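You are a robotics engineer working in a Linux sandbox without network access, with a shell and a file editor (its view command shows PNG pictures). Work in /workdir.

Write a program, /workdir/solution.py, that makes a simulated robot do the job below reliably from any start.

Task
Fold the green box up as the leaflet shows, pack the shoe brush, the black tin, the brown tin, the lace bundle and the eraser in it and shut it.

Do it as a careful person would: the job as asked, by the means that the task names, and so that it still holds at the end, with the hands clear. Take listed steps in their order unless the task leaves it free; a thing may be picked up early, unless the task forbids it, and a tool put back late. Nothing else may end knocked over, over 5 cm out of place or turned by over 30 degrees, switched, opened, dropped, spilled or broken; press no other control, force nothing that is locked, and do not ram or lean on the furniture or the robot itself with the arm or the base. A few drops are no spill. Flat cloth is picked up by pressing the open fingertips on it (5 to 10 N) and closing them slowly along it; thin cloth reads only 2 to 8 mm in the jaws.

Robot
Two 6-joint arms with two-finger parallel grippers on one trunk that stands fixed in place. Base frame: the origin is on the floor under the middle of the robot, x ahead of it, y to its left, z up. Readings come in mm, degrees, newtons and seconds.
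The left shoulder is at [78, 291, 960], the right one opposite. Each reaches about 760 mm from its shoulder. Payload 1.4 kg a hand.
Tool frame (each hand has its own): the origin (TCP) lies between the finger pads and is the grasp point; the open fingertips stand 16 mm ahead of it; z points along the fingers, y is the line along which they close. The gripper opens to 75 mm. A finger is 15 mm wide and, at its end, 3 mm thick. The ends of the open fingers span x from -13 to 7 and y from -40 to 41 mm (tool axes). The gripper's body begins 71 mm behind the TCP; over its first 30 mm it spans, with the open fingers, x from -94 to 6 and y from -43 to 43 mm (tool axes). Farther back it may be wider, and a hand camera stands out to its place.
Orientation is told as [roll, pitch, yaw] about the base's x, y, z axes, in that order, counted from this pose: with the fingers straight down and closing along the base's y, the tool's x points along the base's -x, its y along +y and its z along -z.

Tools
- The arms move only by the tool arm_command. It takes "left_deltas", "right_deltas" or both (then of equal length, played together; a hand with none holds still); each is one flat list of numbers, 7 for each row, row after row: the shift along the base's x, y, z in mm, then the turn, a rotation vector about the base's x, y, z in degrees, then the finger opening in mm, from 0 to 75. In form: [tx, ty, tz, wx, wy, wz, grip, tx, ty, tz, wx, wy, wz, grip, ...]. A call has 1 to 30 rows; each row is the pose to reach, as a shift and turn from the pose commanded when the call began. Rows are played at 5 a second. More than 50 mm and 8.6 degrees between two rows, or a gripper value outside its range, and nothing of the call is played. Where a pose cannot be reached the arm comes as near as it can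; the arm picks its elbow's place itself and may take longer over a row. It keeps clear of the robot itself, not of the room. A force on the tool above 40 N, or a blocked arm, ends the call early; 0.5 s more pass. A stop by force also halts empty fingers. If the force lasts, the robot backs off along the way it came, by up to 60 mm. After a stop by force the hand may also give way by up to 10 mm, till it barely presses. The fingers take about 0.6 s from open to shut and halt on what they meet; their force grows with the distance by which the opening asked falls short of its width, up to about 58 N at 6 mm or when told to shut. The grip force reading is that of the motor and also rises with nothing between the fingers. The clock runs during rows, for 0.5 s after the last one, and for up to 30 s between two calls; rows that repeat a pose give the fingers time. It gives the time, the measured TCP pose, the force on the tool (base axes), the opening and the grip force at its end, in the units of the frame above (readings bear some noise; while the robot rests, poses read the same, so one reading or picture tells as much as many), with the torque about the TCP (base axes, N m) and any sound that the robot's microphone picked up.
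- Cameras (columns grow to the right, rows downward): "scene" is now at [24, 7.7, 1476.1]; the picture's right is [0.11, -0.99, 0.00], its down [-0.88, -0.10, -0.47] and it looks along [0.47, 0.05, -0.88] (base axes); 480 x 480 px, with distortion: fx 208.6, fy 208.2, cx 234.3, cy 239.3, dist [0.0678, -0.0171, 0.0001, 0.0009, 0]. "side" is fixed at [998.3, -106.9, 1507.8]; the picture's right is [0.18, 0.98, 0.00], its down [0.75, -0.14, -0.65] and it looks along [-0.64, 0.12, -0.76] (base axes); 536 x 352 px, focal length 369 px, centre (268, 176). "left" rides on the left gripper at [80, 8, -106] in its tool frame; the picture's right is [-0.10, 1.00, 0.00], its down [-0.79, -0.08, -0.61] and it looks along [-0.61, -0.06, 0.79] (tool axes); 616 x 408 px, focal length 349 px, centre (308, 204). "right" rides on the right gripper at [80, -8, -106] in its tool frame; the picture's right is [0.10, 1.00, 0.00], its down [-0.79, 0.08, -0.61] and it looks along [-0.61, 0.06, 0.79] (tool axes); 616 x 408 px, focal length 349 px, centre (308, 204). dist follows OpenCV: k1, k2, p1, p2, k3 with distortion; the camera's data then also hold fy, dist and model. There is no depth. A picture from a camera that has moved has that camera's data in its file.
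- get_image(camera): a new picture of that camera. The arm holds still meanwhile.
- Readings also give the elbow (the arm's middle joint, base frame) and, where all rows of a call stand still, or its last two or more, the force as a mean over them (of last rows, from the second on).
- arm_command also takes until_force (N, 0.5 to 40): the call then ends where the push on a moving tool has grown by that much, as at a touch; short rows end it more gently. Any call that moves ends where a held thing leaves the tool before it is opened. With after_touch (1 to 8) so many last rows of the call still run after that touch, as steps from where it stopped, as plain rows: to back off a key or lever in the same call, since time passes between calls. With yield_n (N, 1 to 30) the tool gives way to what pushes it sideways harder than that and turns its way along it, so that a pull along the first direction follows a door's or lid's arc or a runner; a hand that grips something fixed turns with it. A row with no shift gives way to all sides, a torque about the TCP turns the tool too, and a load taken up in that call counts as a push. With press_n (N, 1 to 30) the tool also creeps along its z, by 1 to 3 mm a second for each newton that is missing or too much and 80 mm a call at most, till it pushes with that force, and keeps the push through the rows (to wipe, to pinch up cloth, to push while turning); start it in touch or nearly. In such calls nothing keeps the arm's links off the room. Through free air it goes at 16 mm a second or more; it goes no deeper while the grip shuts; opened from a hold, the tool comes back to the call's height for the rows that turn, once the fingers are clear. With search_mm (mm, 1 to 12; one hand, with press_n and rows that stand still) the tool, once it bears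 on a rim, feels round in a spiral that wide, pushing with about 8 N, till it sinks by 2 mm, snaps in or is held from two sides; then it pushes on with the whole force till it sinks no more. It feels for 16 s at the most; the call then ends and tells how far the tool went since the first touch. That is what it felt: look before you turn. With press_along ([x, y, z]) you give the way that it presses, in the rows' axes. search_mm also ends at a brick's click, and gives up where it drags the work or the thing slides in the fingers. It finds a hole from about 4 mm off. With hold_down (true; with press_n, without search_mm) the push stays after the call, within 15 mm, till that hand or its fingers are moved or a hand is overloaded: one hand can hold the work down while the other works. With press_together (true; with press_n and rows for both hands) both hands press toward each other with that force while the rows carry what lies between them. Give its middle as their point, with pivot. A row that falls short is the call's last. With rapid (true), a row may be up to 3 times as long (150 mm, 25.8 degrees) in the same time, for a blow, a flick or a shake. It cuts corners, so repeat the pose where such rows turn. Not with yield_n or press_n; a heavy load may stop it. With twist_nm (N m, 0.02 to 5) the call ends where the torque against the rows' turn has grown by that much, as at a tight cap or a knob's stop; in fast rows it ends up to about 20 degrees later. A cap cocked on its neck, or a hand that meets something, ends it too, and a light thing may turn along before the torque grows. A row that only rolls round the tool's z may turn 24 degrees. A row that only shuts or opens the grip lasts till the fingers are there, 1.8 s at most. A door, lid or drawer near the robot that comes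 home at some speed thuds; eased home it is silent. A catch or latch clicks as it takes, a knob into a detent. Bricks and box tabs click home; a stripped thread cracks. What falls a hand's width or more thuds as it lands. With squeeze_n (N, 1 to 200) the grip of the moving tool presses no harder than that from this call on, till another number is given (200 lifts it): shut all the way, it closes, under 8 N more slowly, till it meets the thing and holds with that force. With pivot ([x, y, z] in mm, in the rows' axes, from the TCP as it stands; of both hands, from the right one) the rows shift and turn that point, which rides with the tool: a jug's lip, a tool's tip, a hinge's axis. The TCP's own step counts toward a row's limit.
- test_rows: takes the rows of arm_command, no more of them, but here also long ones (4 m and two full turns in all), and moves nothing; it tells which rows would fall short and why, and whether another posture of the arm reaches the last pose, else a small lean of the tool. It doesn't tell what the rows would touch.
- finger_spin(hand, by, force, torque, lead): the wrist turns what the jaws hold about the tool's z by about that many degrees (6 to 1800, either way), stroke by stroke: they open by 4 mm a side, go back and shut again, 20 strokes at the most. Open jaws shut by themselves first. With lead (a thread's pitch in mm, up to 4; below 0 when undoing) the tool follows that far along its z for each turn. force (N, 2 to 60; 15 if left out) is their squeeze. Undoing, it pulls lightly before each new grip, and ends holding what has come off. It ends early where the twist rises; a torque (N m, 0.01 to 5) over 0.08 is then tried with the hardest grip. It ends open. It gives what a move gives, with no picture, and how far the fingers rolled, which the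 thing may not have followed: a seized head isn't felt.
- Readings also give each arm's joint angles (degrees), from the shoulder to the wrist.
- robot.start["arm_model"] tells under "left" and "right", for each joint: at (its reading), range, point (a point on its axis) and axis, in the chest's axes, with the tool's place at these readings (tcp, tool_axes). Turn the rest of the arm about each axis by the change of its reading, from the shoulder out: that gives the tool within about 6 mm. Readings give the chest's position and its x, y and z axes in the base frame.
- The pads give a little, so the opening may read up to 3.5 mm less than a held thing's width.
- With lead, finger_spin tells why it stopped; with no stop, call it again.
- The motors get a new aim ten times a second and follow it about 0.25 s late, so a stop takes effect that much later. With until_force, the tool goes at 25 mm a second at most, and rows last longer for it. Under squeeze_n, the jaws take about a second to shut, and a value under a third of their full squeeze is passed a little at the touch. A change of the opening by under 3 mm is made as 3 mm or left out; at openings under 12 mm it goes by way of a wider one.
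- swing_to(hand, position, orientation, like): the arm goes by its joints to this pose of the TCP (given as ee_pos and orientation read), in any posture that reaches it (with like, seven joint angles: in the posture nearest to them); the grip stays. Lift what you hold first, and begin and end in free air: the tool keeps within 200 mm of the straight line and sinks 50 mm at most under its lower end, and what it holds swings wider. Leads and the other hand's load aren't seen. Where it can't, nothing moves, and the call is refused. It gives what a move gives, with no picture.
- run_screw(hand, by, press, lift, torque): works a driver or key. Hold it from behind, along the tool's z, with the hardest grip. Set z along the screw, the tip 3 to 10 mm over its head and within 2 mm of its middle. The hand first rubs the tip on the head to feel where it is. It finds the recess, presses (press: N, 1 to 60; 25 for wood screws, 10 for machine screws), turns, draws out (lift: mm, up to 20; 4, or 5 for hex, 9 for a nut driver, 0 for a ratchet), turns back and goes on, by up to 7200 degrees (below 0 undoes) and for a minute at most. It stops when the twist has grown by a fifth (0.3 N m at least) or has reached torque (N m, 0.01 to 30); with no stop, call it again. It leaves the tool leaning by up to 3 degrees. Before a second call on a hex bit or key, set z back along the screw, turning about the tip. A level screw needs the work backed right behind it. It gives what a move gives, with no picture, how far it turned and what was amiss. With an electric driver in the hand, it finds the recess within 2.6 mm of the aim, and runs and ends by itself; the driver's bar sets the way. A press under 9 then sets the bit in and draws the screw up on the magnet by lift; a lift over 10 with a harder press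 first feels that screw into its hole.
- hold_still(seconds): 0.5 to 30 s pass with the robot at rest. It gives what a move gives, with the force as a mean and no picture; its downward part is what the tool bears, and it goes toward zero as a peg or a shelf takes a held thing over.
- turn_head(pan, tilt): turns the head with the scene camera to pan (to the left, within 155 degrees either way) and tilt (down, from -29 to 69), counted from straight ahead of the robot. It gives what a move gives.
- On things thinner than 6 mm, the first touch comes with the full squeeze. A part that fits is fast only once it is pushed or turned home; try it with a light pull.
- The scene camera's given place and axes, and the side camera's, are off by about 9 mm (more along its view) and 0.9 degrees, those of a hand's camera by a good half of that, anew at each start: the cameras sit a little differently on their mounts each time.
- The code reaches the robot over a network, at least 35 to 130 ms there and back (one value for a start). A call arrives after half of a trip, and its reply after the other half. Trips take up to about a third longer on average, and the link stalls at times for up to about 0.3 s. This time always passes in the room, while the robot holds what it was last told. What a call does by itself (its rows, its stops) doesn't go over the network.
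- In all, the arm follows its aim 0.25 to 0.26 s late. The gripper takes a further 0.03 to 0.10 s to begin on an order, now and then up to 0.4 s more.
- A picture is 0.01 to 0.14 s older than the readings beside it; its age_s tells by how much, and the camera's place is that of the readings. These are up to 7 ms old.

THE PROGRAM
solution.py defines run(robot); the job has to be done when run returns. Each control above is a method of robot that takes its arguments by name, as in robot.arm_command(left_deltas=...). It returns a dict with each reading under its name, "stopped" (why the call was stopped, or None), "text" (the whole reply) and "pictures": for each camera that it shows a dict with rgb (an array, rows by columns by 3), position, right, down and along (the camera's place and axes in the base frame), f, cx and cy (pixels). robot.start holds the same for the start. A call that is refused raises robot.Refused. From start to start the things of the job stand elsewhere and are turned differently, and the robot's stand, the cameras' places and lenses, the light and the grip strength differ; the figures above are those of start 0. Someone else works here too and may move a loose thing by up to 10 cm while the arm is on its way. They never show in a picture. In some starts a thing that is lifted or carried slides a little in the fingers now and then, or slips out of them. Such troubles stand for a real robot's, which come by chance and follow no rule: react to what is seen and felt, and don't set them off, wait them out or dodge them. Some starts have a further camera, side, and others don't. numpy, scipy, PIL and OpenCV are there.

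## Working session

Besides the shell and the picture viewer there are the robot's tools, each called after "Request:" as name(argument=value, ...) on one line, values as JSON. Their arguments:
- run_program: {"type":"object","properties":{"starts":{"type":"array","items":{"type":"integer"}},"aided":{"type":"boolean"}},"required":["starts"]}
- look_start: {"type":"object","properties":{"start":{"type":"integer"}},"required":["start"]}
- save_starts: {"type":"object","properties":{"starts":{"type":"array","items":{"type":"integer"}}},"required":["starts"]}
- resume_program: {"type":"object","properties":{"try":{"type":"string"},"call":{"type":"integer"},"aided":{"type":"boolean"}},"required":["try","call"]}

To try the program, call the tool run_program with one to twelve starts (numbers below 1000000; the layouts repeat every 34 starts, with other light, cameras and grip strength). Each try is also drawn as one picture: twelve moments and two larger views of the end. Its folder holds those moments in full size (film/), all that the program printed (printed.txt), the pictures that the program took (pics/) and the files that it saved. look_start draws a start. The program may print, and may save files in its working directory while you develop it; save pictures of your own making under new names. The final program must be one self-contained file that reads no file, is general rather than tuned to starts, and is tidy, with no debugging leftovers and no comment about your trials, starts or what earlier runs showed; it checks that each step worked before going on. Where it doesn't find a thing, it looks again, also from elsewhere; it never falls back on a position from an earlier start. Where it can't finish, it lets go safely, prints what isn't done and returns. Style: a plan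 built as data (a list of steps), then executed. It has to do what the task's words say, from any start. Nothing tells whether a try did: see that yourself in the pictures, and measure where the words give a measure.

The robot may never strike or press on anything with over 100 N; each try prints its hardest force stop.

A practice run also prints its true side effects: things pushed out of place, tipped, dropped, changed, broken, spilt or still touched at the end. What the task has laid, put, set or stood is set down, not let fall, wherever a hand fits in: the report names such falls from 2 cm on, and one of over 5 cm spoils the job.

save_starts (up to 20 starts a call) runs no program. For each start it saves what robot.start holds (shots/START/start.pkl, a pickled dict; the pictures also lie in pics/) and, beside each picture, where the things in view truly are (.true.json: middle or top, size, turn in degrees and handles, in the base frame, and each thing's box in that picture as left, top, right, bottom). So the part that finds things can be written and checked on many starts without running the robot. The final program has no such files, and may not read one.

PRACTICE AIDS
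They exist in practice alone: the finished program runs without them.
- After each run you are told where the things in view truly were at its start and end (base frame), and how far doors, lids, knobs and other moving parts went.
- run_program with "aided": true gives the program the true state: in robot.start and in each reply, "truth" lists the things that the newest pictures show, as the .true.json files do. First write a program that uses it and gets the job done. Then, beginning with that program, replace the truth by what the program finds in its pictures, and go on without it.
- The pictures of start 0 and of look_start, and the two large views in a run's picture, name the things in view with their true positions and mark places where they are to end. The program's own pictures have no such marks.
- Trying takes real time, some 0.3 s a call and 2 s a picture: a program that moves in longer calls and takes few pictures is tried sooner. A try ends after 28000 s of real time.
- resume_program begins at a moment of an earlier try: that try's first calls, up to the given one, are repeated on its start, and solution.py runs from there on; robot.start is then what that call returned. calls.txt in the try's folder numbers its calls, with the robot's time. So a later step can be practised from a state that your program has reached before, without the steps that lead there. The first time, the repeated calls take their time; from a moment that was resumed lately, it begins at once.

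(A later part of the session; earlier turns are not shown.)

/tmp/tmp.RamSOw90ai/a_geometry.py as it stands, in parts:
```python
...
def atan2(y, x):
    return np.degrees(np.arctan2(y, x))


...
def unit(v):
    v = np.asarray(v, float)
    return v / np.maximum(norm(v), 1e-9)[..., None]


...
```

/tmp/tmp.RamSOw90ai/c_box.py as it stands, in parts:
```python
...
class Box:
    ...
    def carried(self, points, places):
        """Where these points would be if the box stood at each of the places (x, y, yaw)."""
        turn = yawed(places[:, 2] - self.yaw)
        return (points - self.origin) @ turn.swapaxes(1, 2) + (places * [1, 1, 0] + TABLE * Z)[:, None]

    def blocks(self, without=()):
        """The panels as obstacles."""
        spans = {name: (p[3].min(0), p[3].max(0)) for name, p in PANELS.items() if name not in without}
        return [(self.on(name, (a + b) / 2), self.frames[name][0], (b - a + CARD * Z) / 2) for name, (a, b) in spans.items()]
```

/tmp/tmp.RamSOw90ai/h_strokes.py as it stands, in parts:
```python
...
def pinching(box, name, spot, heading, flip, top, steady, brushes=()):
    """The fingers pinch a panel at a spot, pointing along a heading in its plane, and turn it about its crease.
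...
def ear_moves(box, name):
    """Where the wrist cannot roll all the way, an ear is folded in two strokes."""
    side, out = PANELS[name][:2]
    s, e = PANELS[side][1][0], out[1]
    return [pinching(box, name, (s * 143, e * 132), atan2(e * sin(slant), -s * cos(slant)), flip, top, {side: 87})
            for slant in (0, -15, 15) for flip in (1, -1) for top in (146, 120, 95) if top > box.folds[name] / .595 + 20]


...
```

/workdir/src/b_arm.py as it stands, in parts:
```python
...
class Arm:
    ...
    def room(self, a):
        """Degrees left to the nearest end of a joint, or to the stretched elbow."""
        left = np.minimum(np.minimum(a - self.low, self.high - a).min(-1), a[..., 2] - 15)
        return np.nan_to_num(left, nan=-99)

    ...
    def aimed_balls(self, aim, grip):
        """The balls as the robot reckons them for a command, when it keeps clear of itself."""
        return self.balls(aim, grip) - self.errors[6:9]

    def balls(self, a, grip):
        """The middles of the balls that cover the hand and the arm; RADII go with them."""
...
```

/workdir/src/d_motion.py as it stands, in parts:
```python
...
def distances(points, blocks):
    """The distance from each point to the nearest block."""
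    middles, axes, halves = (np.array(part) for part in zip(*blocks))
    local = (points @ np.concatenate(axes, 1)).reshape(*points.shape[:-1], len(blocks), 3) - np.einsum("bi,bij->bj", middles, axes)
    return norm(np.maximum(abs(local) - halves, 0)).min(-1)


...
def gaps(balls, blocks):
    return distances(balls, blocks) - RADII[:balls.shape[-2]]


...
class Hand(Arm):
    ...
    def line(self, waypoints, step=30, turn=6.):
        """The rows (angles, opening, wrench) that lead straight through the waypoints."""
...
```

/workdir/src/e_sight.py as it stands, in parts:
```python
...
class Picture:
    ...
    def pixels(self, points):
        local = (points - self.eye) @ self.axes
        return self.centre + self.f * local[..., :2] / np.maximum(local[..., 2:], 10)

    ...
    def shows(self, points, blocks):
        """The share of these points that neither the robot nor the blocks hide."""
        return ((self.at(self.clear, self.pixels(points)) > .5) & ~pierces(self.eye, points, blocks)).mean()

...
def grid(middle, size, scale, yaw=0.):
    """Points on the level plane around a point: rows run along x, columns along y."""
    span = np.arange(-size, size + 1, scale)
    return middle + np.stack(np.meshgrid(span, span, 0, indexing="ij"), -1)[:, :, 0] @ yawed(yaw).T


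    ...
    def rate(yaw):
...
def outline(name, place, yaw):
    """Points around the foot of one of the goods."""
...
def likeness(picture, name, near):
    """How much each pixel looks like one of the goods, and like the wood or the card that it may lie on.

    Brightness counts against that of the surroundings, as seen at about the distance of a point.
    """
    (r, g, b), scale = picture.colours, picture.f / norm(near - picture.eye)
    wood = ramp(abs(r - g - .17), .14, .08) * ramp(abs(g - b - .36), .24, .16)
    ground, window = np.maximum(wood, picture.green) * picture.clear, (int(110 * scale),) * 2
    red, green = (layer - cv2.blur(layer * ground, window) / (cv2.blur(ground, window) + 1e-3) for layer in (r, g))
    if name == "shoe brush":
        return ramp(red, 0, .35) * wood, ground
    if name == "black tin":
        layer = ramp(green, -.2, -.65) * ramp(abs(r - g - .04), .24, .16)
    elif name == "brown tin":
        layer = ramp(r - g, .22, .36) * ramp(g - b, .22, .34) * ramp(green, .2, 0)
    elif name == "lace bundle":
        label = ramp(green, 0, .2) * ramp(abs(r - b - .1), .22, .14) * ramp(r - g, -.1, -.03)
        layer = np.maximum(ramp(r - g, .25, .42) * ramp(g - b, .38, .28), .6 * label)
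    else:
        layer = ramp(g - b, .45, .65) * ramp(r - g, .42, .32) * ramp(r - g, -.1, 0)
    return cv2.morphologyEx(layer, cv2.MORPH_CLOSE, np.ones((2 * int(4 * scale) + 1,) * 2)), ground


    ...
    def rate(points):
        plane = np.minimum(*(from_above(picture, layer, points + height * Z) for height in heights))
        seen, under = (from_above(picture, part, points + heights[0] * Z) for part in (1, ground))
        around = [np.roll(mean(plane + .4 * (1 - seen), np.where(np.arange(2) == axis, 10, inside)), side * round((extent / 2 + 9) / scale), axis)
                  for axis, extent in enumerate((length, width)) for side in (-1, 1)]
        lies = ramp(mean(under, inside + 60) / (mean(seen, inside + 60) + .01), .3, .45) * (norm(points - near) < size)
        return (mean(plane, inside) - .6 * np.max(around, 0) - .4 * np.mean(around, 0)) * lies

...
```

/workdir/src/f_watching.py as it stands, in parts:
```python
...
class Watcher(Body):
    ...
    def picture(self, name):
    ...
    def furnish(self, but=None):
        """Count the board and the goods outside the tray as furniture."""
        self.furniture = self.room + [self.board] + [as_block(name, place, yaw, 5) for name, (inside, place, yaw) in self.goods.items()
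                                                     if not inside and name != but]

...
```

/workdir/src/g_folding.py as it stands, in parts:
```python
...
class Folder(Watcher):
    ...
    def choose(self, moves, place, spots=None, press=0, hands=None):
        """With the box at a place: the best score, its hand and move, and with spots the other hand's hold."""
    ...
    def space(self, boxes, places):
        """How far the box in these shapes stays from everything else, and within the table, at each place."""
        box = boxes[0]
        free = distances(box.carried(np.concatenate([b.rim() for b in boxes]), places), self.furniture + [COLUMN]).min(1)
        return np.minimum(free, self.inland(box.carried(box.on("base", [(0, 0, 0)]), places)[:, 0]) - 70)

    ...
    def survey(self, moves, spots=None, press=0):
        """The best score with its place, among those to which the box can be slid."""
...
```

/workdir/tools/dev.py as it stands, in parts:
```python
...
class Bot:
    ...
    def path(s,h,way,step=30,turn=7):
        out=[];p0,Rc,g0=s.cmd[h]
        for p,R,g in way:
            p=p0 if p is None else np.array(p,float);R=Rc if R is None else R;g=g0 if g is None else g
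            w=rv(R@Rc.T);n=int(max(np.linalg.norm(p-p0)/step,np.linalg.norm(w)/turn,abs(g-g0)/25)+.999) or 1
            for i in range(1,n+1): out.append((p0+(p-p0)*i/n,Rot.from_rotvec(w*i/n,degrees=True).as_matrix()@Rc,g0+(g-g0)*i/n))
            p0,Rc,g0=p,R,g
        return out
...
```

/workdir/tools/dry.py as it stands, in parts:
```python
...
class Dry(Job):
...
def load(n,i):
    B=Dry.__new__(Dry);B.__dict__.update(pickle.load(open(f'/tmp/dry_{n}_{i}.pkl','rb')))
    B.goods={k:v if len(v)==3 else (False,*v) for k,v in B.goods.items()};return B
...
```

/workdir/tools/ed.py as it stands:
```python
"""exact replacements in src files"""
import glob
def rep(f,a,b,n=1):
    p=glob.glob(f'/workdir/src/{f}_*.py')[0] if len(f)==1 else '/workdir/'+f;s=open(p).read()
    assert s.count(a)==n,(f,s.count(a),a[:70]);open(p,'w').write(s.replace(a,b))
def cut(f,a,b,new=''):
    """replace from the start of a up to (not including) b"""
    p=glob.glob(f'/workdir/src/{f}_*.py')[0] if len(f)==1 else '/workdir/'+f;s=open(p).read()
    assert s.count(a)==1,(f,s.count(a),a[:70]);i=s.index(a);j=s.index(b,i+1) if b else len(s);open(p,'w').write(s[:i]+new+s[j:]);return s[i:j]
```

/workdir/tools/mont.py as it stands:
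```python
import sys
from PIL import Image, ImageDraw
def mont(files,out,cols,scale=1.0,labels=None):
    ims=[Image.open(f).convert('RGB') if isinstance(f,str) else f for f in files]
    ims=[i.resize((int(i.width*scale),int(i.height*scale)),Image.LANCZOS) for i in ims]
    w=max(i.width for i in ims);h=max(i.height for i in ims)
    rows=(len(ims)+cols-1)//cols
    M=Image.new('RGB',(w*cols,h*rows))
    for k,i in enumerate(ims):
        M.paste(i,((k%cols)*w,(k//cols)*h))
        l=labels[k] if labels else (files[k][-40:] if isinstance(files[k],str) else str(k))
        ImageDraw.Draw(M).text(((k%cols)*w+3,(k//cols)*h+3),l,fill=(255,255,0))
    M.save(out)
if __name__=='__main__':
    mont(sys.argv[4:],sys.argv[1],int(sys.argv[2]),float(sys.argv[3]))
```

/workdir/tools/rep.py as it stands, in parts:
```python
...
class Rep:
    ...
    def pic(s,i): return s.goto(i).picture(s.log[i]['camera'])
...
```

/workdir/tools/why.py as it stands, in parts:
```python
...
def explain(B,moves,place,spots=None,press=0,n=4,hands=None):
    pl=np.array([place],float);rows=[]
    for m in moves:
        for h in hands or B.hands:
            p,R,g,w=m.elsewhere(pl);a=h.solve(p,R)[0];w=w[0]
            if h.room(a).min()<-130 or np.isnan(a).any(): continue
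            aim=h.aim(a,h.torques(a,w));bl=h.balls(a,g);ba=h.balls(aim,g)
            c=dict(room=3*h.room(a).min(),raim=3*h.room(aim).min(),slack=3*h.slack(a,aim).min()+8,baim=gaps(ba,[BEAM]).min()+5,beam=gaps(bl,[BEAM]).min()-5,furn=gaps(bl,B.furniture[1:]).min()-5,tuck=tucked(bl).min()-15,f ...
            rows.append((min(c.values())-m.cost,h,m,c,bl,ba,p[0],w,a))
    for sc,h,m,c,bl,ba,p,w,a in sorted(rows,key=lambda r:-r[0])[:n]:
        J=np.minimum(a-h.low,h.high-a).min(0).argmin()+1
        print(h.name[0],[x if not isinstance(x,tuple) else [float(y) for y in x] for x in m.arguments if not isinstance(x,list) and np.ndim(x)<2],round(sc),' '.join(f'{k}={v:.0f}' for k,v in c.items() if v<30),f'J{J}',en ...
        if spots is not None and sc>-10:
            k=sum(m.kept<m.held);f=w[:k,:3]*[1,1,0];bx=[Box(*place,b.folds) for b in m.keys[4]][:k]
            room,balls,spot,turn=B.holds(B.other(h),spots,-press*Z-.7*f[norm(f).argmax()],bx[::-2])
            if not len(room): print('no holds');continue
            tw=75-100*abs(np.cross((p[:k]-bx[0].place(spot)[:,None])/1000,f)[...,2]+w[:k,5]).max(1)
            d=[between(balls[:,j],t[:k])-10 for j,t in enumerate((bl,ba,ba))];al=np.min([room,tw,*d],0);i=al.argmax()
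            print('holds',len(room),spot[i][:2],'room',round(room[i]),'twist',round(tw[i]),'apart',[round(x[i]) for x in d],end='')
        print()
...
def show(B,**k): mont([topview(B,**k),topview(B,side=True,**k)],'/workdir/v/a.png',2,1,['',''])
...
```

```bash
cd /workdir; cat > /tmp/a.py <<'E'
from rep import *
S=pickle.load(open('/tmp/trayset.pkl','rb'))
for n in ('black tin','brown tin','lace bundle','shoe brush'):
  k=0
  for run,i,P,box,G in S:
    P.colours=np.float32(P.colours);P.green=np.float32(P.green);P.clear=np.float32(P.clear)
    if abs((G[n]-box.origin)@box.R)[:2].max()<91 and P.shows(outline(n,G[n],box.yaw)+GOODS[n][2]*Z,box.blocks())>.9:
        k+=1
        if k%(4 if 'tin' in n else 2 if 'lace' in n else 9)!=1: continue
        g=grid(G[n]+GOODS[n][2]*Z,18 if 'tin' in n else 8,2).reshape(-1,3);px=P.pixels(g);r,gr,b=(P.at(c,px) for c in P.colours);gg=P.at(P.green,px)
        q=lambda v:'%5.2f %5.2f %5.2f'%tuple(np.percentile(v,[15,50,85]))
        m=P.green>.9;R,Gr,B=P.colours
        print(n[:5],run[-2:],i,'r-g',q(r-gr),'|g-b',q(gr-b),'|g',q(gr),'|grn',q(gg),'|card g %.2f r-g %.2f'%(np.median(Gr[m]),np.median((R-Gr)[m])),'el %.0f'%np.degrees(np.arcsin(-unit(G[n]-P.eye)[2])))
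E
./py /tmp/a.py
```

```text
black t1 199 r-g  0.04  0.08  0.12 |g-b  0.06  0.13  0.34 |g -1.10 -0.64 -0.22 |grn  0.00  0.00  0.00 |card g -1.03 r-g -0.49 el 33
black t1 211 r-g  0.04  0.08  0.12 |g-b  0.05  0.14  0.36 |g -1.06 -0.67 -0.24 |grn  0.00  0.00  0.00 |card g -0.89 r-g -0.48 el 42
black t1 235 r-g  0.04  0.09  0.13 |g-b  0.07  0.16  0.33 |g -1.09 -0.71 -0.30 |grn  0.00  0.00  0.00 |card g -1.13 r-g -0.49 el 33
black t4 229 r-g  0.03  0.05  0.10 |g-b  0.04  0.07  0.20 |g -1.00 -0.67 -0.17 |grn  0.00  0.00  0.00 |card g -0.51 r-g -0.44 el 42
black t4 251 r-g  0.03  0.05  0.09 |g-b  0.02  0.06  0.17 |g -0.81 -0.57 -0.11 |grn  0.00  0.00  0.00 |card g -0.46 r-g -0.44 el 58
black 17 289 r-g  0.00  0.03  0.06 |g-b -0.05  0.01  0.14 |g -1.22 -1.08 -0.41 |grn  0.00  0.00  0.00 |card g -0.85 r-g -0.52 el 74
black 17 333 r-g  0.00  0.02  0.06 |g-b -0.04  0.02  0.11 |g -1.00 -0.79 -0.20 |grn  0.00  0.00  0.00 |card g -0.57 r-g -0.48 el 83
black t7 291 r-g  0.01  0.03  0.08 |g-b  0.01  0.05  0.21 |g -1.03 -0.73 -0.17 |grn  0.00  0.00  0.00 |card g -0.74 r-g -0.51 el 42
black t7 333 r-g  0.01  0.05  0.12 |g-b  0.04  0.09  0.35 |g -1.42 -0.94 -0.40 |grn  0.00  0.00  0.00 |card g -0.83 r-g -0.51 el 24
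brown t1 219 r-g  0.16  0.28  0.45 |g-b  0.19  0.43  0.52 |g -0.77 -0.51 -0.22 |grn  0.00  0.00  0.00 |card g -1.15 r-g -0.50 el 37
brown t1 245 r-g  0.21  0.36  0.47 |g-b  0.17  0.36  0.46 |g -0.71 -0.51 -0.19 |grn  0.00  0.00  0.00 |card g -0.78 r-g -0.48 el 42
brown t4 239 r-g  0.20  0.35  0.44 |g-b  0.18  0.32  0.40 |g -0.55 -0.39 -0.04 |grn  0.00  0.00  0.00 |card g -0.52 r-g -0.44 el 47
brown t4 261 r-g  0.22  0.41  0.52 |g-b  0.21  0.46  0.56 |g -0.80 -0.62 -0.22 |grn  0.00  0.00  0.00 |card g -0.74 r-g -0.46 el 45
brown t4 273 r-g  0.20  0.32  0.46 |g-b  0.19  0.36  0.51 |g -0.65 -0.39 -0.06 |grn  0.00  0.00  0.00 |card g -0.80 r-g -0.47 el 39
brown t7 317 r-g  0.18  0.35  0.43 |g-b  0.18  0.29  0.36 |g -0.64 -0.46 -0.04 |grn  0.00  0.00  0.00 |card g -0.60 r-g -0.49 el 74
brown t7 339 r-g  0.19  0.38  0.52 |g-b  0.19  0.45  0.55 |g -0.88 -0.60 -0.24 |grn  0.00  0.00  0.00 |card g -0.99 r-g -0.51 el 22
lace  t4 247 r-g -0.49 -0.39  1.03 |g-b  0.11  0.28  0.33 |g -1.29 -0.81 -0.71 |grn  0.00  0.99  1.00 |card g -0.84 r-g -0.46 el 64
lace  t7 309 r-g  0.03  0.04  0.04 |g-b  0.06  0.06  0.07 |g  0.19  0.26  0.35 |grn  0.00  0.00  0.00 |card g -0.87 r-g -0.52 el 40
shoe  t1 189 r-g  0.19  0.19  0.20 |g-b  0.35  0.36  0.36 |g -0.15 -0.13 -0.12 |grn  0.00  0.00  0.00 |card g -0.94 r-g -0.54 el 64
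shoe  t1 245 r-g  0.17  0.17  0.18 |g-b  0.33  0.34  0.34 |g  0.06  0.08  0.09 |grn  0.00  0.00  0.00 |card g -0.78 r-g -0.48 el 41
shoe  t4 251 r-g  0.15  0.16  0.16 |g-b  0.30  0.31  0.31 |g  0.19  0.20  0.21 |grn  0.00  0.00  0.00 |card g -0.46 r-g -0.44 el 60
shoe  t7 273 r-g  0.15  0.15  0.16 |g-b  0.28  0.29  0.29 |g  0.22  0.25  0.26 |grn  0.00  0.00  0.00 |card g -0.65 r-g -0.50 el 56
```

```bash
cd /workdir; ./py - <<'E'
import sys;sys.path.insert(0,'tools')
from ed import *
rep('e',"""    red, green = (layer - cv2.blur(layer * ground, window) / (cv2.blur(ground, window) + 1e-3) for layer in (r, g))""",
"""    red, green = (layer - cv2.blur(even * ground, window) / (cv2.blur(ground, window) + 1e-3)
                  for layer, even in ((r, r), (g, g + picture.green)))""")
rep('e',"Brightness counts against that of the surroundings, as seen at about the distance of a point.","Brightness counts against that of the surroundings, as seen at about the distance of a point; card is darker than wood.")
E
./py tools/traytest.py all; cat tools/goodtest.py | head -30
```

```text
black tin 34 0.09/36 0.12/17 0.20/17 0.25/10 0.29/11 0.30/4 0.31/11 0.38/13 0.38/2 0.50/3 0.50/8 0.52/6 0.55/9 0.57/8
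black tin false 14 0.17 0.15 0.12 0.10 0.10 0.05
brown tin 25 0.02/2 0.04/6 0.13/4 0.28/0 0.29/3 0.36/1 0.37/2 0.39/7 0.39/8 0.42/3 0.42/4 0.46/4 0.46/6 0.47/2
brown tin false 41 0.02 0.01 0.01 0.00 0.00 0.00
eraser 8 -0.00/108 0.17/40 0.27/35 0.75/4 0.86/4 1.00/11 1.00/2 1.00/5
eraser false 56 0.04 0.04 0.03 0.02 0.02 0.02
lace bundle 4 0.16/7 0.25/13 0.38/2 0.52/24
lace bundle false 51 0.17 0.12 0.10 0.06 0.04 0.03
shoe brush 36 -0.00/150 0.65/3 0.82/9 0.89/2 0.91/3 0.92/4 0.93/2 0.96/3 0.97/3 0.98/11 0.98/2 0.98/3 0.98/4 0.98/4
shoe brush false 3 0.10 0.08 -0.00
from rep import *
S=pickle.load(open('/tmp/goodset.pkl','rb'))
S=[s for s in S if unit(s['P'].eye-s['G']['shoe brush'][0])[2]>.55]
def run(names=GOODS,find=None,verbose=False):
    find=find or dv.find_good
    res={n:[] for n in names}
    for k,s in enumerate(S):
        P=copy.copy(s['P']);P.colours=np.float32(P.colours);P.clear=np.float32(P.clear);G=s['G'];m=np.mean([g[0] for g in G.values()],0)
        B=Job.__new__(Job);B.table,B.room=s['table'],s['room']
        ok=B.bare if s['table'] else (lambda p:(abs((p-m)@yawed(G['shoe brush'][1]))[...,:2]<[110,160]).all(-1))
        got={n:find(P,n,m,190,ok) for n in GOODS if n in names or n in('eraser','brown tin','lace bundle')}
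        es={n:(got[n][1]-G[n][0])[:2] for n in got}
        ref=[es[n] for n in('eraser','brown tin','lace bundle') if n in s['seen'] and norm(es[n])<40]
        off=np.median(ref,0) if len(ref)>1 and s['table'] else None
        for n in names:
            ey=wrap(2*(got[n][2]-G[n][1]))/2*('tin' not in n)
            res[n].append((k,n in s['seen'],got[n][0],norm(es[n])<(32 if s['table'] and s['run']!='073_start1' else 55),np.nan if off is None else norm(es[n]-off),ey))
    for n in names:
        r=np.array(res[n],float);see=r[:,1]>0;hit=r[:,3]>0;a=r[see&hit];f=r[~hit]
        print(f'{n:12s} seen {see.sum()} hit {len(a)} rating',np.percentile(a[:,2],[0,5,20,50]).round(2),'false',np.sort(f[:,2])[-4:].round(2),f[f[:,2].argsort()[-2:],0].astype(int),'err',np.nanpercentile(a[:,4],[50,90,100]).round(1),'yaw',np.percentile(abs(a[:,5]),[50,90,100]).round(1),'low',a[a[:,2].argsort()[:3],0].astype(int),'miss',r[see&~hit,0].astype(int)[:5])
    return res
def view(ks,name,layer):
    ims=[]
    for k in ks:
        s=S[k];P=copy.copy(s['P']);P.colours=np.float32(P.colours);P.clear=np.float32(P.clear);m=np.mean([g[0] for g in s['G'].values()],0)
        px=P.pixels(grid(m+15*Z,200,2,s['G']['shoe brush'][1])).astype(np.float32)
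        ims.append([Image.fromarray(cv2.remap(x,px[...,0],px[...,1],cv2.INTER_LINEAR)).convert('RGB') for x in (P.rgb,np.uint8(255*np.clip(layer(P,name,m)*P.clear,0,1)))])
    mont([i[0] for i in ims]+[i[1] for i in ims],'v/a.png',len(ks),1.0,[str(k) for k in ks]*2)
if __name__=='__main__': run()
```

```bash
cd /workdir; ls -la /tmp/goodset.pkl /tmp/seeset.pkl; time ./py tools/goodtest.py 2>&1 | cut -c1-200; cut -c1-170 runs/081_start5/log.txt | grep -v '^    #' | awk '/^9 /,0' | head -20
```

```text
-rw-r--r-- 1 agent agent 439770664 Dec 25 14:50 /tmp/goodset.pkl
-rw-r--r-- 1 agent agent      1745 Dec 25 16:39 /tmp/seeset.pkl
Traceback (most recent call last):
  File "/workdir/tools/goodtest.py", line 29, in <module>
    if __name__=='__main__': run()
                             ~~~^^
  File "/workdir/tools/goodtest.py", line 11, in run
    got={n:find(P,n,m,190,ok) for n in GOODS if n in names or n in('eraser','brown tin','lace bundle')}
           ~~~~^^^^^^^^^^^^^^
  File "/workdir/src/e_sight.py", line 418, in find_good
    ratings[ratings > .1] *= possible(places[ratings > .1])
                             ~~~~~~~~^^^^^^^^^^^^^^^^^^^^^^
  File "/workdir/src/f_watching.py", line 177, in bare
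    return self.in_tray(points) | (self.inland(points) > 25) & (distances(points, self.room[2:]) > 25)
           ~~~~~~~~~~~~^^^^^^^^
  File "/workdir/src/f_watching.py", line 158, in in_tray
    return (abs((points - self.box.origin) @ self.box.R)[..., :2] < PANELS["base"][3][2, :2]).all(-1)
                          ^^^^^^^^
AttributeError: 'Job' object has no attribute 'box'
9 fold the left back ear in #450 t=924 real=1359 cpu=94 rows=2789
fold the left back ear in: the hands find no room to work
  #456 see 0.91 p149 ~15.0 [290. 201.  48.] e [ 0. -1.  0.] lbe=-14-1 
  #459 see 0.91 p152 ~15.0 [290. 201.  48.] e [ 0. -1.  0.] lbe=-14-1 
  #464 see 0.95 p155 ~15.0 [290. 201.  48.] e [ 2. -0. -0.] lbe=-14-1 
fold the left back ear in: the hands find no room to work
  #470 see 0.94 p158 ~15.0 [290. 201.  48.] e [ 2. -0. -0.] lbe=-14-1 
  #473 see 0.95 p161 ~15.0 [290. 201.  48.] e [ 2. -0. -0.] lbe=-14-1 
  #476 see 0.94 p164 ~15.0 [290. 201.  48.] e [ 2.  0. -0.] lbe=-14-1 
fold the left back ear in: the hands find no room to work
  #479 see 0.93 p167 ~15.0 [290. 201.  48.] e [ 2.  0. -0.] lbe=-14-1 
  #483 see 0.94 p170 ~15.0 [290. 201.  48.] e [ 1.  0. -0.] lbe=-14-1 
  #488 see 0.91 p173 ~15.0 [290. 201.  48.] e [ 0.  0. -0.] lbe=-14-1 
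fold the left back ear in: the hands find no room to work
  #493 see 0.91 p176 ~15.0 [290. 201.  48.] e [ 1. -1. -0.] lbe=-14-1 
  #499 see 0.91 p179 ~15.0 [290. 201.  48.] e [1. 1. 0.] lbe=-14-1 
  #502 see 0.91 p182 ~14.9 [290. 201.  48.] e [1. 2. 0.] lbe=-14+0 
fold the left back ear in: the hands find no room to work
  #507 see 0.91 p185 ~14.9 [290. 201.  48.] e [1. 2. 0.] lbe=-14+2 
  #512 see 0.92 p188 ~15.0 [290. 201.  48.] e [1. 0. 0.] lbe=-14+2 rfe=90-8 
real	0m1.993s
user	0m0.808s
sys	0m0.518s
```

```bash
cd /workdir; sed -i 's/B=Job.__new__(Job);B.table/B=Job.__new__(Job);B.box=Box(-999,0,0);B.table/' tools/goodtest.py; cat > tools/st.py <<'E'
"""a saved state of a simulator run as a dry job"""
from why import *
def state(run,i):
    B=Dry(int(run.split('start')[1])%34);d=pickle.load(open(f'/workdir/runs/{run}/state_{i}.pkl','rb'));d.pop('_n');B.T=d.pop('_T');errs=[h.errors for h in d['hands']]
    for k in ('box','table','room','board','furniture','goods','arrangement'):
        if k in d: setattr(B,k,d[k])
    if MAST[0][0]!=B.room[1][0][0]: B.room=B.room[:1]+[MAST]+B.room[1:];B.furnish()
    return B
E
cat > /tmp/a.py <<'E'
from st import *
B=state('081_start5',9);name='left back ear';moves=ear_moves(B.box,name);spots=[(u, v, CARD) for u in (-65, -20, 20, 65) for v in (0,-50,0)]
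t=time.time();print(B.survey(moves,spots,8),time.time()-t)
here=B.box.where;print(B.space([B.box],here[None]))
P=here+B.random.uniform(-250,250,(40000,3))*[1,1.2,.55];P=P[B.space([B.box],P)>7];print(len(P))
bd=np.max([B.rate(h,m,P)[0] for m in moves for h in B.hands],0);bd=np.minimum(bd,3*B.space(moves[0].boxes[::6],P));print((bd>10).sum())
for i in np.argsort(-bd)[:400:12]:
    s=B.choose(moves,P[i],spots,8);print(P[i].round(),round(bd[i]),round(s[0]),s[1] and s[1].name,B.space([B.box],here+np.linspace(.1,.9,9)[:,None]*(P[i]-here)).min().round(),end=' | ')
show(B)
E
./py /tmp/a.py;  ./py tools/goodtest.py 2>&1 | cut -c1-200
```

```text
shoe brush   seen 46 hit 45 rating [0.5 0.5 0.6 0.8] false [0.3 0.3 0.4 0.7] [79 37] err [2.4 5.  6.2] yaw [ 1.1  5.1 10.7] low [39 41 31] miss [37]
black tin    seen 54 hit 51 rating [0.3 0.4 0.5 0.7] false [0.3 0.3 0.4 0.5] [22 74] err [5.7 9.2 9.3] yaw [0. 0. 0.] low [53 66 80] miss [22 46 74]
brown tin    seen 49 hit 47 rating [0.  0.3 0.6 0.8] false [0.  0.  0.6 0.6] [82 74] err [3.1 4.7 5.6] yaw [0. 0. 0.] low [81 63 49] miss [68 74]
lace bundle  seen 56 hit 55 rating [0.3 0.3 0.6 0.6] false [0.1 0.1 0.1 0.3] [37 78] err [0.7 3.2 5. ] yaw [ 1.6  8.2 58.8] low [14 53 81] miss [78]
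eraser       seen 55 hit 55 rating [0.5 0.7 1.  1. ] false [0.  0.  0.  0.4] [78 70] err [1.1 2.8 3.5] yaw [ 1.5  5.4 12.7] low [35 32 23] miss []bash: 13183 Killed                     ./py /tmp/a.py
```

View /workdir/v/a.png

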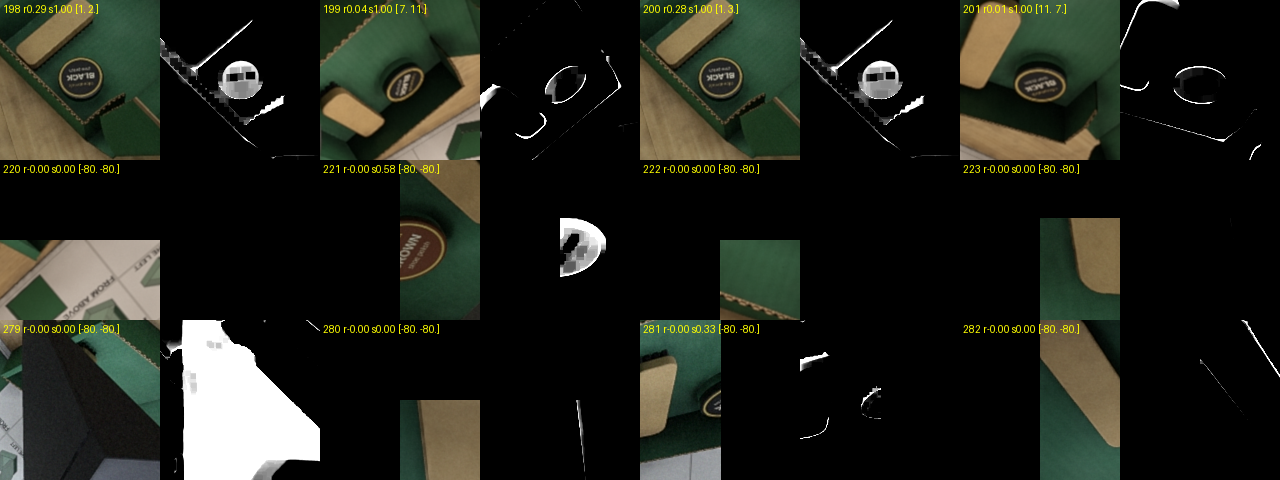

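```bash
cd /workdir; sed -i 's/P=P\[B.space(\[B.box\],P)>7\]/P=P[np.concatenate([B.space([B.box],q) for q in np.split(P,40)])>7][:1500]/' /tmp/a.py; ./py /tmp/a.py
```

```text
(np.float64(-1.3039321512129969), array([332.6, 154.5,  63.3])) 9.172394275665283
[4.6]
77
0
[356.  68.  53.] 0 0 None 5.0 | [345.  43.  46.] -2 0 None 5.0 | [345. 140.  66.] -5 0 None 5.0 | [340. 112.  57.] -7 0 None 5.0 | [355. 136.  59.] -10 0 None 5.0 | [358.  65.  49.] -13 0 None 5.0 | [349. 146.  47.] -22 0 None 5.0 | 
```

View /workdir/v/a.png

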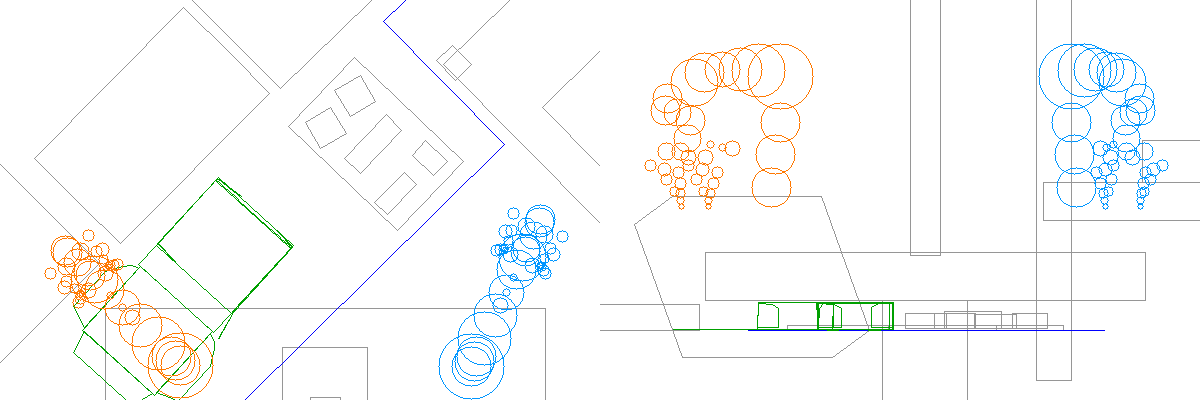

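```bash
cd /workdir; ./py - <<'E'
import sys;sys.path.insert(0,'tools')
from ed import *
rep('g',"""        box = boxes[0]
        free = distances(box.carried(np.concatenate([b.rim() for b in boxes]), places), self.furniture + [COLUMN]).min(1)
""","""        box, rims = boxes[0], np.concatenate([b.rim() for b in boxes])
        rims[rims[:, 2] < TABLE + 58, 2] = TABLE   # the walls pass under the beam
        free = distances(box.carried(rims, places), self.furniture + [COLUMN]).min(1)
""")
E
./py /tmp/a.py
```

```text
(np.float64(-0.5538512885772826), array([260.5, 203.8,  42.4])) 5.339448928833008
[20.1]
1500
0
[213.  37. 171.] 6 6 right 0.0 | [212.  59.  15.] 0 0 None 21.0 | [158. 204.  49.] 0 0 None 30.0 | [194. 244.  43.] 0 0 None 22.0 | [104. 428. 133.] 0 0 None 1.0 | [120. 343. 112.] 0 0 None 24.0 | [182. 274.  51.] 0 0 None 24.0 | [ 62. 215.  87.] 0 0 None 24.0 | [198. 198.  48.] 0 0 None 27.0 | [217. 121.  22.] 0 0 None 14.0 | [112. 290.  75.] 0 0 None 36.0 | [128. 412. 126.] 0 0 None 0.0 | [169. 327. 100.] 0 0 None 10.0 | [167. 282.  56.] -1 0 None 26.0 | [186. 242.  37.] -1 0 None 16.0 | [ 94. 249.  63.] -2 0 None 36.0 | [218. 270.  72.] -2 0 None 20.0 | [211.  90.  22.] -2 0 None 24.0 | [197. 145.  40.] -3 0 None 28.0 | [111. 321.  97.] -3 0 None 38.0 | [ 74. 434. 142.] -3 0 None 8.0 | [ 76. 437. 142.] -4 0 None 6.0 | [296.  91.  42.] -4 0 None 26.0 | [178. 285.  76.] -4 0 None 32.0 | [ 47. 231.  76.] -4 0 None 30.0 | [248. 221.  43.] -5 0 None 16.0 | [132. 331.  92.] -5 0 None 28.0 | [259. 113.  42.] -5 0 None 26.0 | [233. 289.  58.] -5 0 None 12.0 | [267.  42.  28.] -5 0 None 26.0 | [239. 272.  52.] -5 0 None 20.0 | [317. 207.  56.] -5 0 None 12.0 | [283.  14.  28.] -6 0 None 27.0 | [260. 238.  55.] -6 0 None 22.0 | 
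```

```bash
cd /workdir; cat /tmp/dry/5.txt; cat > /tmp/a.py <<'E'
from st import *
B=state('081_start5',9);name='left back ear';moves=ear_moves(B.box,name);spots=[(u, v, CARD) for u in (-65, -20, 20, 65) for v in (0,-50,0)]
print([round(m.fit) for m in moves],B.box.folds)
for p in ((334,59,-14),(447,91,62),(400,150,75),(300,40,0)):
    print(p,B.space([B.box],np.array([p],float)));explain(B,moves,p,spots,8,2)
E
./py /tmp/a.py
```

```text
5) 0: l30 | 1: l29 | 2: >30,39,10 l30 l30 | 3: r29 | 4: l17 l24 l22 | 5: r29 | 6: >14,-6,-4 r30 l14 | 7: l7 | 8: r17 | 9: >83,-17,26 l30 r20 | 10: l28 | 11: >-164,-73,86 l21 r20 (26)| 12: r11 >0,-35,-13 l30 r18 | 13: >-10,-21,-29 l30 r20 >-17,-54,-4 l30 r18 | 14: >8,106,48 l30 r26 | 15: r11 | 16: l21 | 17: r31 | 18: l20 | 19: r22 | 20: >60,-4,-94 l22 l27 | cpu 119 rows 4288
[27, 49, 59, 69, 80, 80, 49, 80, 80, 56, 59, 59, 0, 5, 7, 55, 76, 79] {'base': np.float64(-0.005883018386003132), 'front': np.float64(90.61943128119681), 'top': np.float64(95.40328085653566), 'inner': np.float64(85.39287333718124), 'back': np.float64(-0.6572444636782243), 'lid': np.float64(0.978370272157068), 'tuck': np.float64(-0.32511870756889866), 'left': np.float64(88.69250942929736), 'left front ear': np.float64(85.78725608713708), 'left back ear': np.float64(-14.331437697675), 'left wing': np.float64(0.29024169667816724), 'right': np.float64(90.42196756205925), 'right front ear': np.float64(84.50949189552418), 'right back ear': np.float64(86.59191109478391), 'right wing': np.float64(0.2669765955236126)}
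(334, 59, -14) [0.]
l ['left back ear', [-143.0, 132.0], np.float64(-14.999999999999998), -1, 146, {'left': 87}] 38  J3 holds 1623 [ 65. -50.] room 4 twist 66 apart [11, 6, 6]
l ['left back ear', [-143.0, 132.0], np.float64(-14.999999999999998), -1, 120, {'left': 87}] 33  J3 holds 1675 [-65. -50.] room 9 twist 66 apart [8, 31, 31]
(447, 91, 62) [0.]
r ['left back ear', [-143.0, 132.0], np.float64(14.999999999999998), -1, 146, {'left': 87}] 22 room=22 raim=22 beam=25 J6 holds 1546 [20.  0.] room 18 twist 66 apart [16, 16, 16]
r ['left back ear', [-143.0, 132.0], np.float64(14.999999999999998), -1, 120, {'left': 87}] 17 room=22 raim=22 J6 holds 1541 [20.  0.] room 18 twist 66 apart [20, 17, 17]
(400, 150, 75) [0.]
l ['left back ear', [-143.0, 132.0], np.float64(14.999999999999998), 1, 146, {'left': 87}] 0 room=29 raim=29 beam=26 fit=0 J6 holds 766 [-65. -50.] room 2 twist 66 apart [-15, -13, -13]
l ['left back ear', [-143.0, 132.0], np.float64(14.999999999999998), 1, 120, {'left': 87}] 0 beam=27 fit=5 J4 holds 766 [-65. -50.] room 2 twist 66 apart [-15, -15, -15]
(300, 40, 0) [0.]
r ['left back ear', [-143.0, 132.0], np.float64(14.999999999999998), -1, 146, {'left': 87}] -26 room=-25 raim=-26 baim=-11 beam=-23 J6 
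r ['left back ear', [-143.0, 132.0], np.float64(14.999999999999998), -1, 120, {'left': 87}] -28 baim=-11 beam=-23 J6 
```

```bash
cd /workdir; cat > /tmp/a.py <<'E'
from st import *
B=state('081_start5',9);name='left back ear';moves=ear_moves(B.box,name);spots=[(u, v, CARD) for u in (-65, -20, 20, 65) for v in (0,-50,0)]
D=load(5,9);print(D.board[0],B.board[0],D.room[2][0],B.room[2][0],D.box.where,B.T['green box']['centre'],[ (k,v['centre'],v['size'],v['yaw']) for k,v in Dry(5).T.items() if 'green' not in k and k not in GOODS])
P=np.array([370,120,65])+B.random.uniform(-60,60,(6000,3))*[1,1.2,.55];sp=np.concatenate([B.space([B.box],q) for q in np.split(P,6)]);P,sp=P[sp>0],sp[sp>0];print(len(P))
bd=np.max([B.rate(h,m,P)[0] for m in moves for h in B.hands],0);print((bd>10).sum())
for i in np.argsort(-bd)[:60:4]:
    s=B.choose(moves,P[i],spots,8);print(P[i].round(),round(sp[i]),round(bd[i]),round(s[0]),s[1] and s[1].name,end=' | ')
B.box=Box(373,139,72,B.box.folds);show(B)
E
./py /tmp/a.py
```

```text
[494.6 -97.  744.5] [ 492.  -101.8  744.5] [177.4 715.4 766. ] [528.4 345.7 845.5] [336.7 195.8  52.8] [290.0, 201.0, 742.0] [('goods board', [490.0, -97.0, 744.0], [190.0, 300.0, 9.0], -44.0)]
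1392
0
[340. 132.  55.] 46 0 0 None | [386. 134.  67.] 1 0 0 None | [329. 155.  72.] 9 0 0 None | [364.  93.  62.] 7 0 0 None | [346. 165.  75.] 1 0 0 None | [346. 164.  75.] 2 0 0 None | [336. 144.  53.] 44 0 0 None | [316. 151.  69.] 5 0 0 None | [319. 142.  60.] 35 0 0 None | [398. 114.  63.] 4 0 0 None | [379. 130.  72.] 0 0 0 None | [375. 124.  66.] 17 0 0 None | [332. 128.  53.] 48 0 0 None | [346. 161.  59.] 18 0 0 None | [310. 169.  61.] 35 0 0 None | 
```

View /workdir/v/a.png

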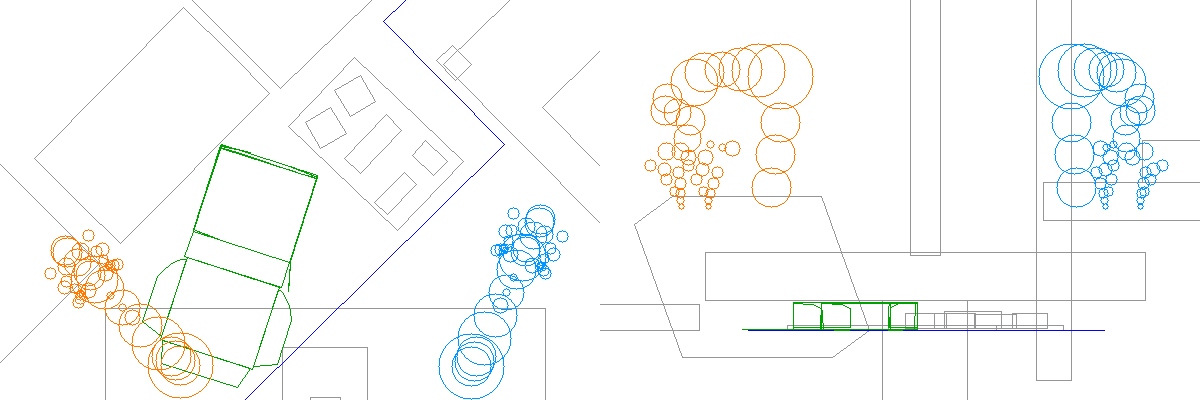

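```bash
cd /workdir; ./py - <<'E'
import sys;sys.path.insert(0,'tools')
from ed import *
rep('tools/why.py',"ba=h.balls(aim,g)","ba=h.aimed_balls(aim,g)")
rep('tools/why.py',"baim=gaps(ba,[BEAM]).min()+5,","baim=gaps(ba,[BEAM]).min()+3,give=(65-5*abs(aim-h.aim(a))[...,3]).min(),table=(bl[...,2]-RADII)[...,HAND:].min()-TABLE-10,")
rep('tools/why.py',"f'J{J}',end=' ')","f'J{J}','ball',np.argmin(gaps(bl,B.furniture).min(0)),end=' ')")
E
cat > /tmp/a.py <<'E'
from st import *
B=state('081_start5',9);name='left back ear';moves=ear_moves(B.box,name);spots=[(u, v, CARD) for u in (-65, -20, 20, 65) for v in (0,-50,0)]
for p in ((373,139,72),(398,114,63),(420,120,66)):
    print(p,B.space([B.box],np.array([p],float)));explain(B,moves,p,spots,8,3,[B.right])
print(HAND,len(RADII))
E
./py /tmp/a.py
```

```text
(373, 139, 72) [0.3]
r ['left back ear', [-143.0, 132.0], np.float64(0.0), -1, 146, {'left': 87}] -23 baim=-15 beam=-23 J6 ball 20 
r ['left back ear', [-143.0, 132.0], np.float64(14.999999999999998), -1, 146, {'left': 87}] -23 room=20 raim=20 baim=-13 beam=-23 J6 ball 20 
r ['left back ear', [-143.0, 132.0], np.float64(0.0), -1, 120, {'left': 87}] -28 baim=-15 beam=-23 J6 ball 20 
(398, 114, 63) [4.3]
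r ['left back ear', [-143.0, 132.0], np.float64(14.999999999999998), -1, 146, {'left': 87}] -18 baim=-10 beam=-18 J6 ball 16 
r ['left back ear', [-143.0, 132.0], np.float64(0.0), -1, 146, {'left': 87}] -23 baim=-15 beam=-23 J4 ball 20 
r ['left back ear', [-143.0, 132.0], np.float64(14.999999999999998), -1, 120, {'left': 87}] -23 baim=-10 beam=-18 J6 ball 16 
(420, 120, 66) [0.]
r ['left back ear', [-143.0, 132.0], np.float64(14.999999999999998), -1, 146, {'left': 87}] 2 room=22 raim=22 baim=10 beam=2 J6 ball 16 holds 1812 [20.  0.] room 21 twist 66 apart [21, 22, 22]
r ['left back ear', [-143.0, 132.0], np.float64(14.999999999999998), -1, 120, {'left': 87}] 1 room=22 raim=22 baim=14 beam=6 J6 ball 16 holds 1810 [20.  0.] room 21 twist 66 apart [24, 23, 23]
r ['left back ear', [-143.0, 132.0], np.float64(14.999999999999998), -1, 95, {'left': 87}] -8 room=22 raim=22 baim=10 beam=2 J6 ball 16 holds 1840 [20.  0.] room 21 twist 67 apart [28, 27, 27]
27 39
```

```bash
cd /workdir; cat > /tmp/a.py <<'E'
from rep import *
R=Rep('081_start5');ims=[]
d=pickle.load(open(R.dir+'/state_9.pkl','rb'))
idx=[i for i,e in enumerate(R.log) if e['camera']=='scene']
for i in (idx[2],idx[-1]):
    P=R.pic(i);k=3;im=cv2.resize(P.rgb,None,fx=k,fy=k,interpolation=cv2.INTER_CUBIC)
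    for m,A,h in [d['room'][1],d['board'],COLUMN,BEAM]+d['room'][2:4]:
        c=np.array(list(itertools.product((-1,1),repeat=3)))
        for a,b in itertools.combinations(c,2):
            if abs(a-b).sum()==2: cv2.line(im,*[tuple(np.int32((P.pixels(m+(x*h)@A.T)+.5)*k).tolist()) for x in (a,b)],(255,0,0))
    ims.append(Image.fromarray(im[350:1150,150:950]))
mont(ims,'v/a.png',2,1);print(d['room'][1])
E
./py /tmp/a.py
```

```text
(array([528.4, 345.7, 845.5]), array([[ 0.7,  0.6,  0.3],
       [-0.7,  0.6,  0.3],
       [ 0. , -0.5,  0.9]]), array([212.,  60., 150.]))
```

View /workdir/v/a.png

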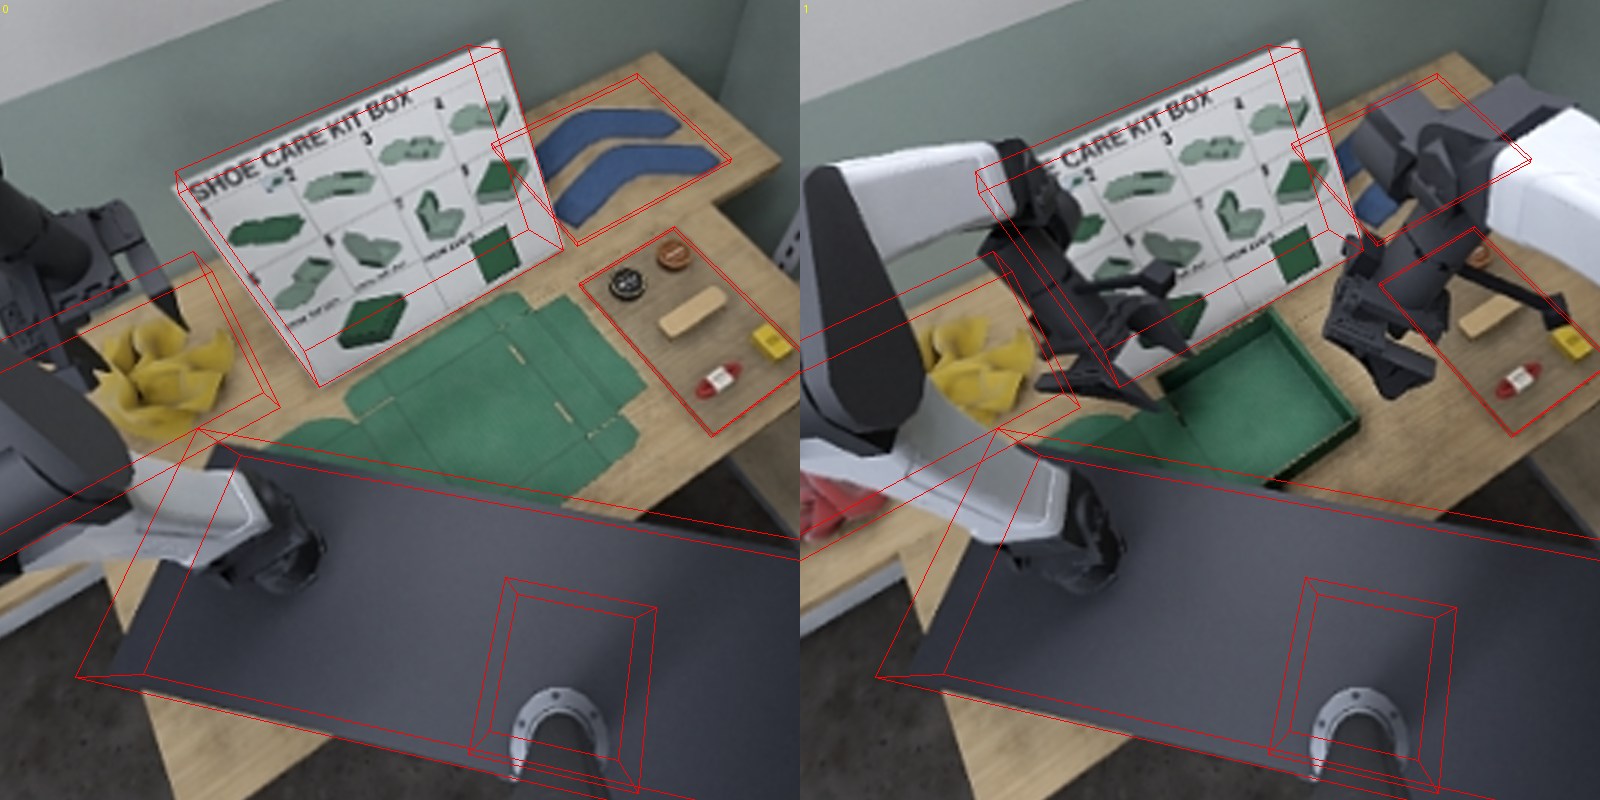

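```bash
cd /workdir; cat > /tmp/a.py <<'E'
from st import *
B=state('081_start5',9);name='left back ear';spots=[(u, v, CARD) for u in (-65, -20, 20, 65) for v in (0,-50,0)]
s,e=-1,1
moves=[pinching(B.box, name, (s * 143, e * v), atan2(e * sin(slant), -s * cos(slant)), flip, top, {'left': 87}) for v in (132,118) for slant in (0,15,30,45) for flip in (1, -1) for top in (146, 95)]
print([round(m.fit) for m in moves])
P=np.array([340,130,55])+B.random.uniform(-90,90,(4000,3))*[1,1.4,.55];sp=np.concatenate([B.space([B.box],q) for q in np.split(P,4)]);P,sp=P[sp>5],sp[sp>5];print(len(P))
bd=np.max([B.rate(h,m,P)[0] for m in moves for h in B.hands],0);print((bd>10).sum())
for i in np.argsort(-bd)[:60:6]:
    s=B.choose(moves,P[i],spots,8);print(P[i].round(),round(sp[i]),round(bd[i]),round(s[0]),s[1] and (s[1].name,s[2].name[30:-15]))
E
./py /tmp/a.py
```

```text
[27, 59, 69, 80, 0, 7, 55, 79, 0, 0, 36, 52, -10, -10, 13, 18, 0, 10, 31, 80, 0, 0, 19, 76, 0, 0, 5, 53, -8, -8, 0, 19]
584
0
[405. 114.  52.] 13 3 3 ('right', '(-143, 132), np.float64(45.0), -1, 95')
[281. 212.  73.] 15 0 0 None
[331. 155.  55.] 37 0 0 None
[337. 176.  50.] 16 0 0 None
[266. 204.  42.] 7 0 0 None
[260. 148.  33.] 12 0 0 None
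[348. 147.  47.] 11 0 0 None
[269. 157.  49.] 59 0 0 None
[256. 241.  51.] 27 0 0 None
[264. 136.  36.] 29 0 0 None
```

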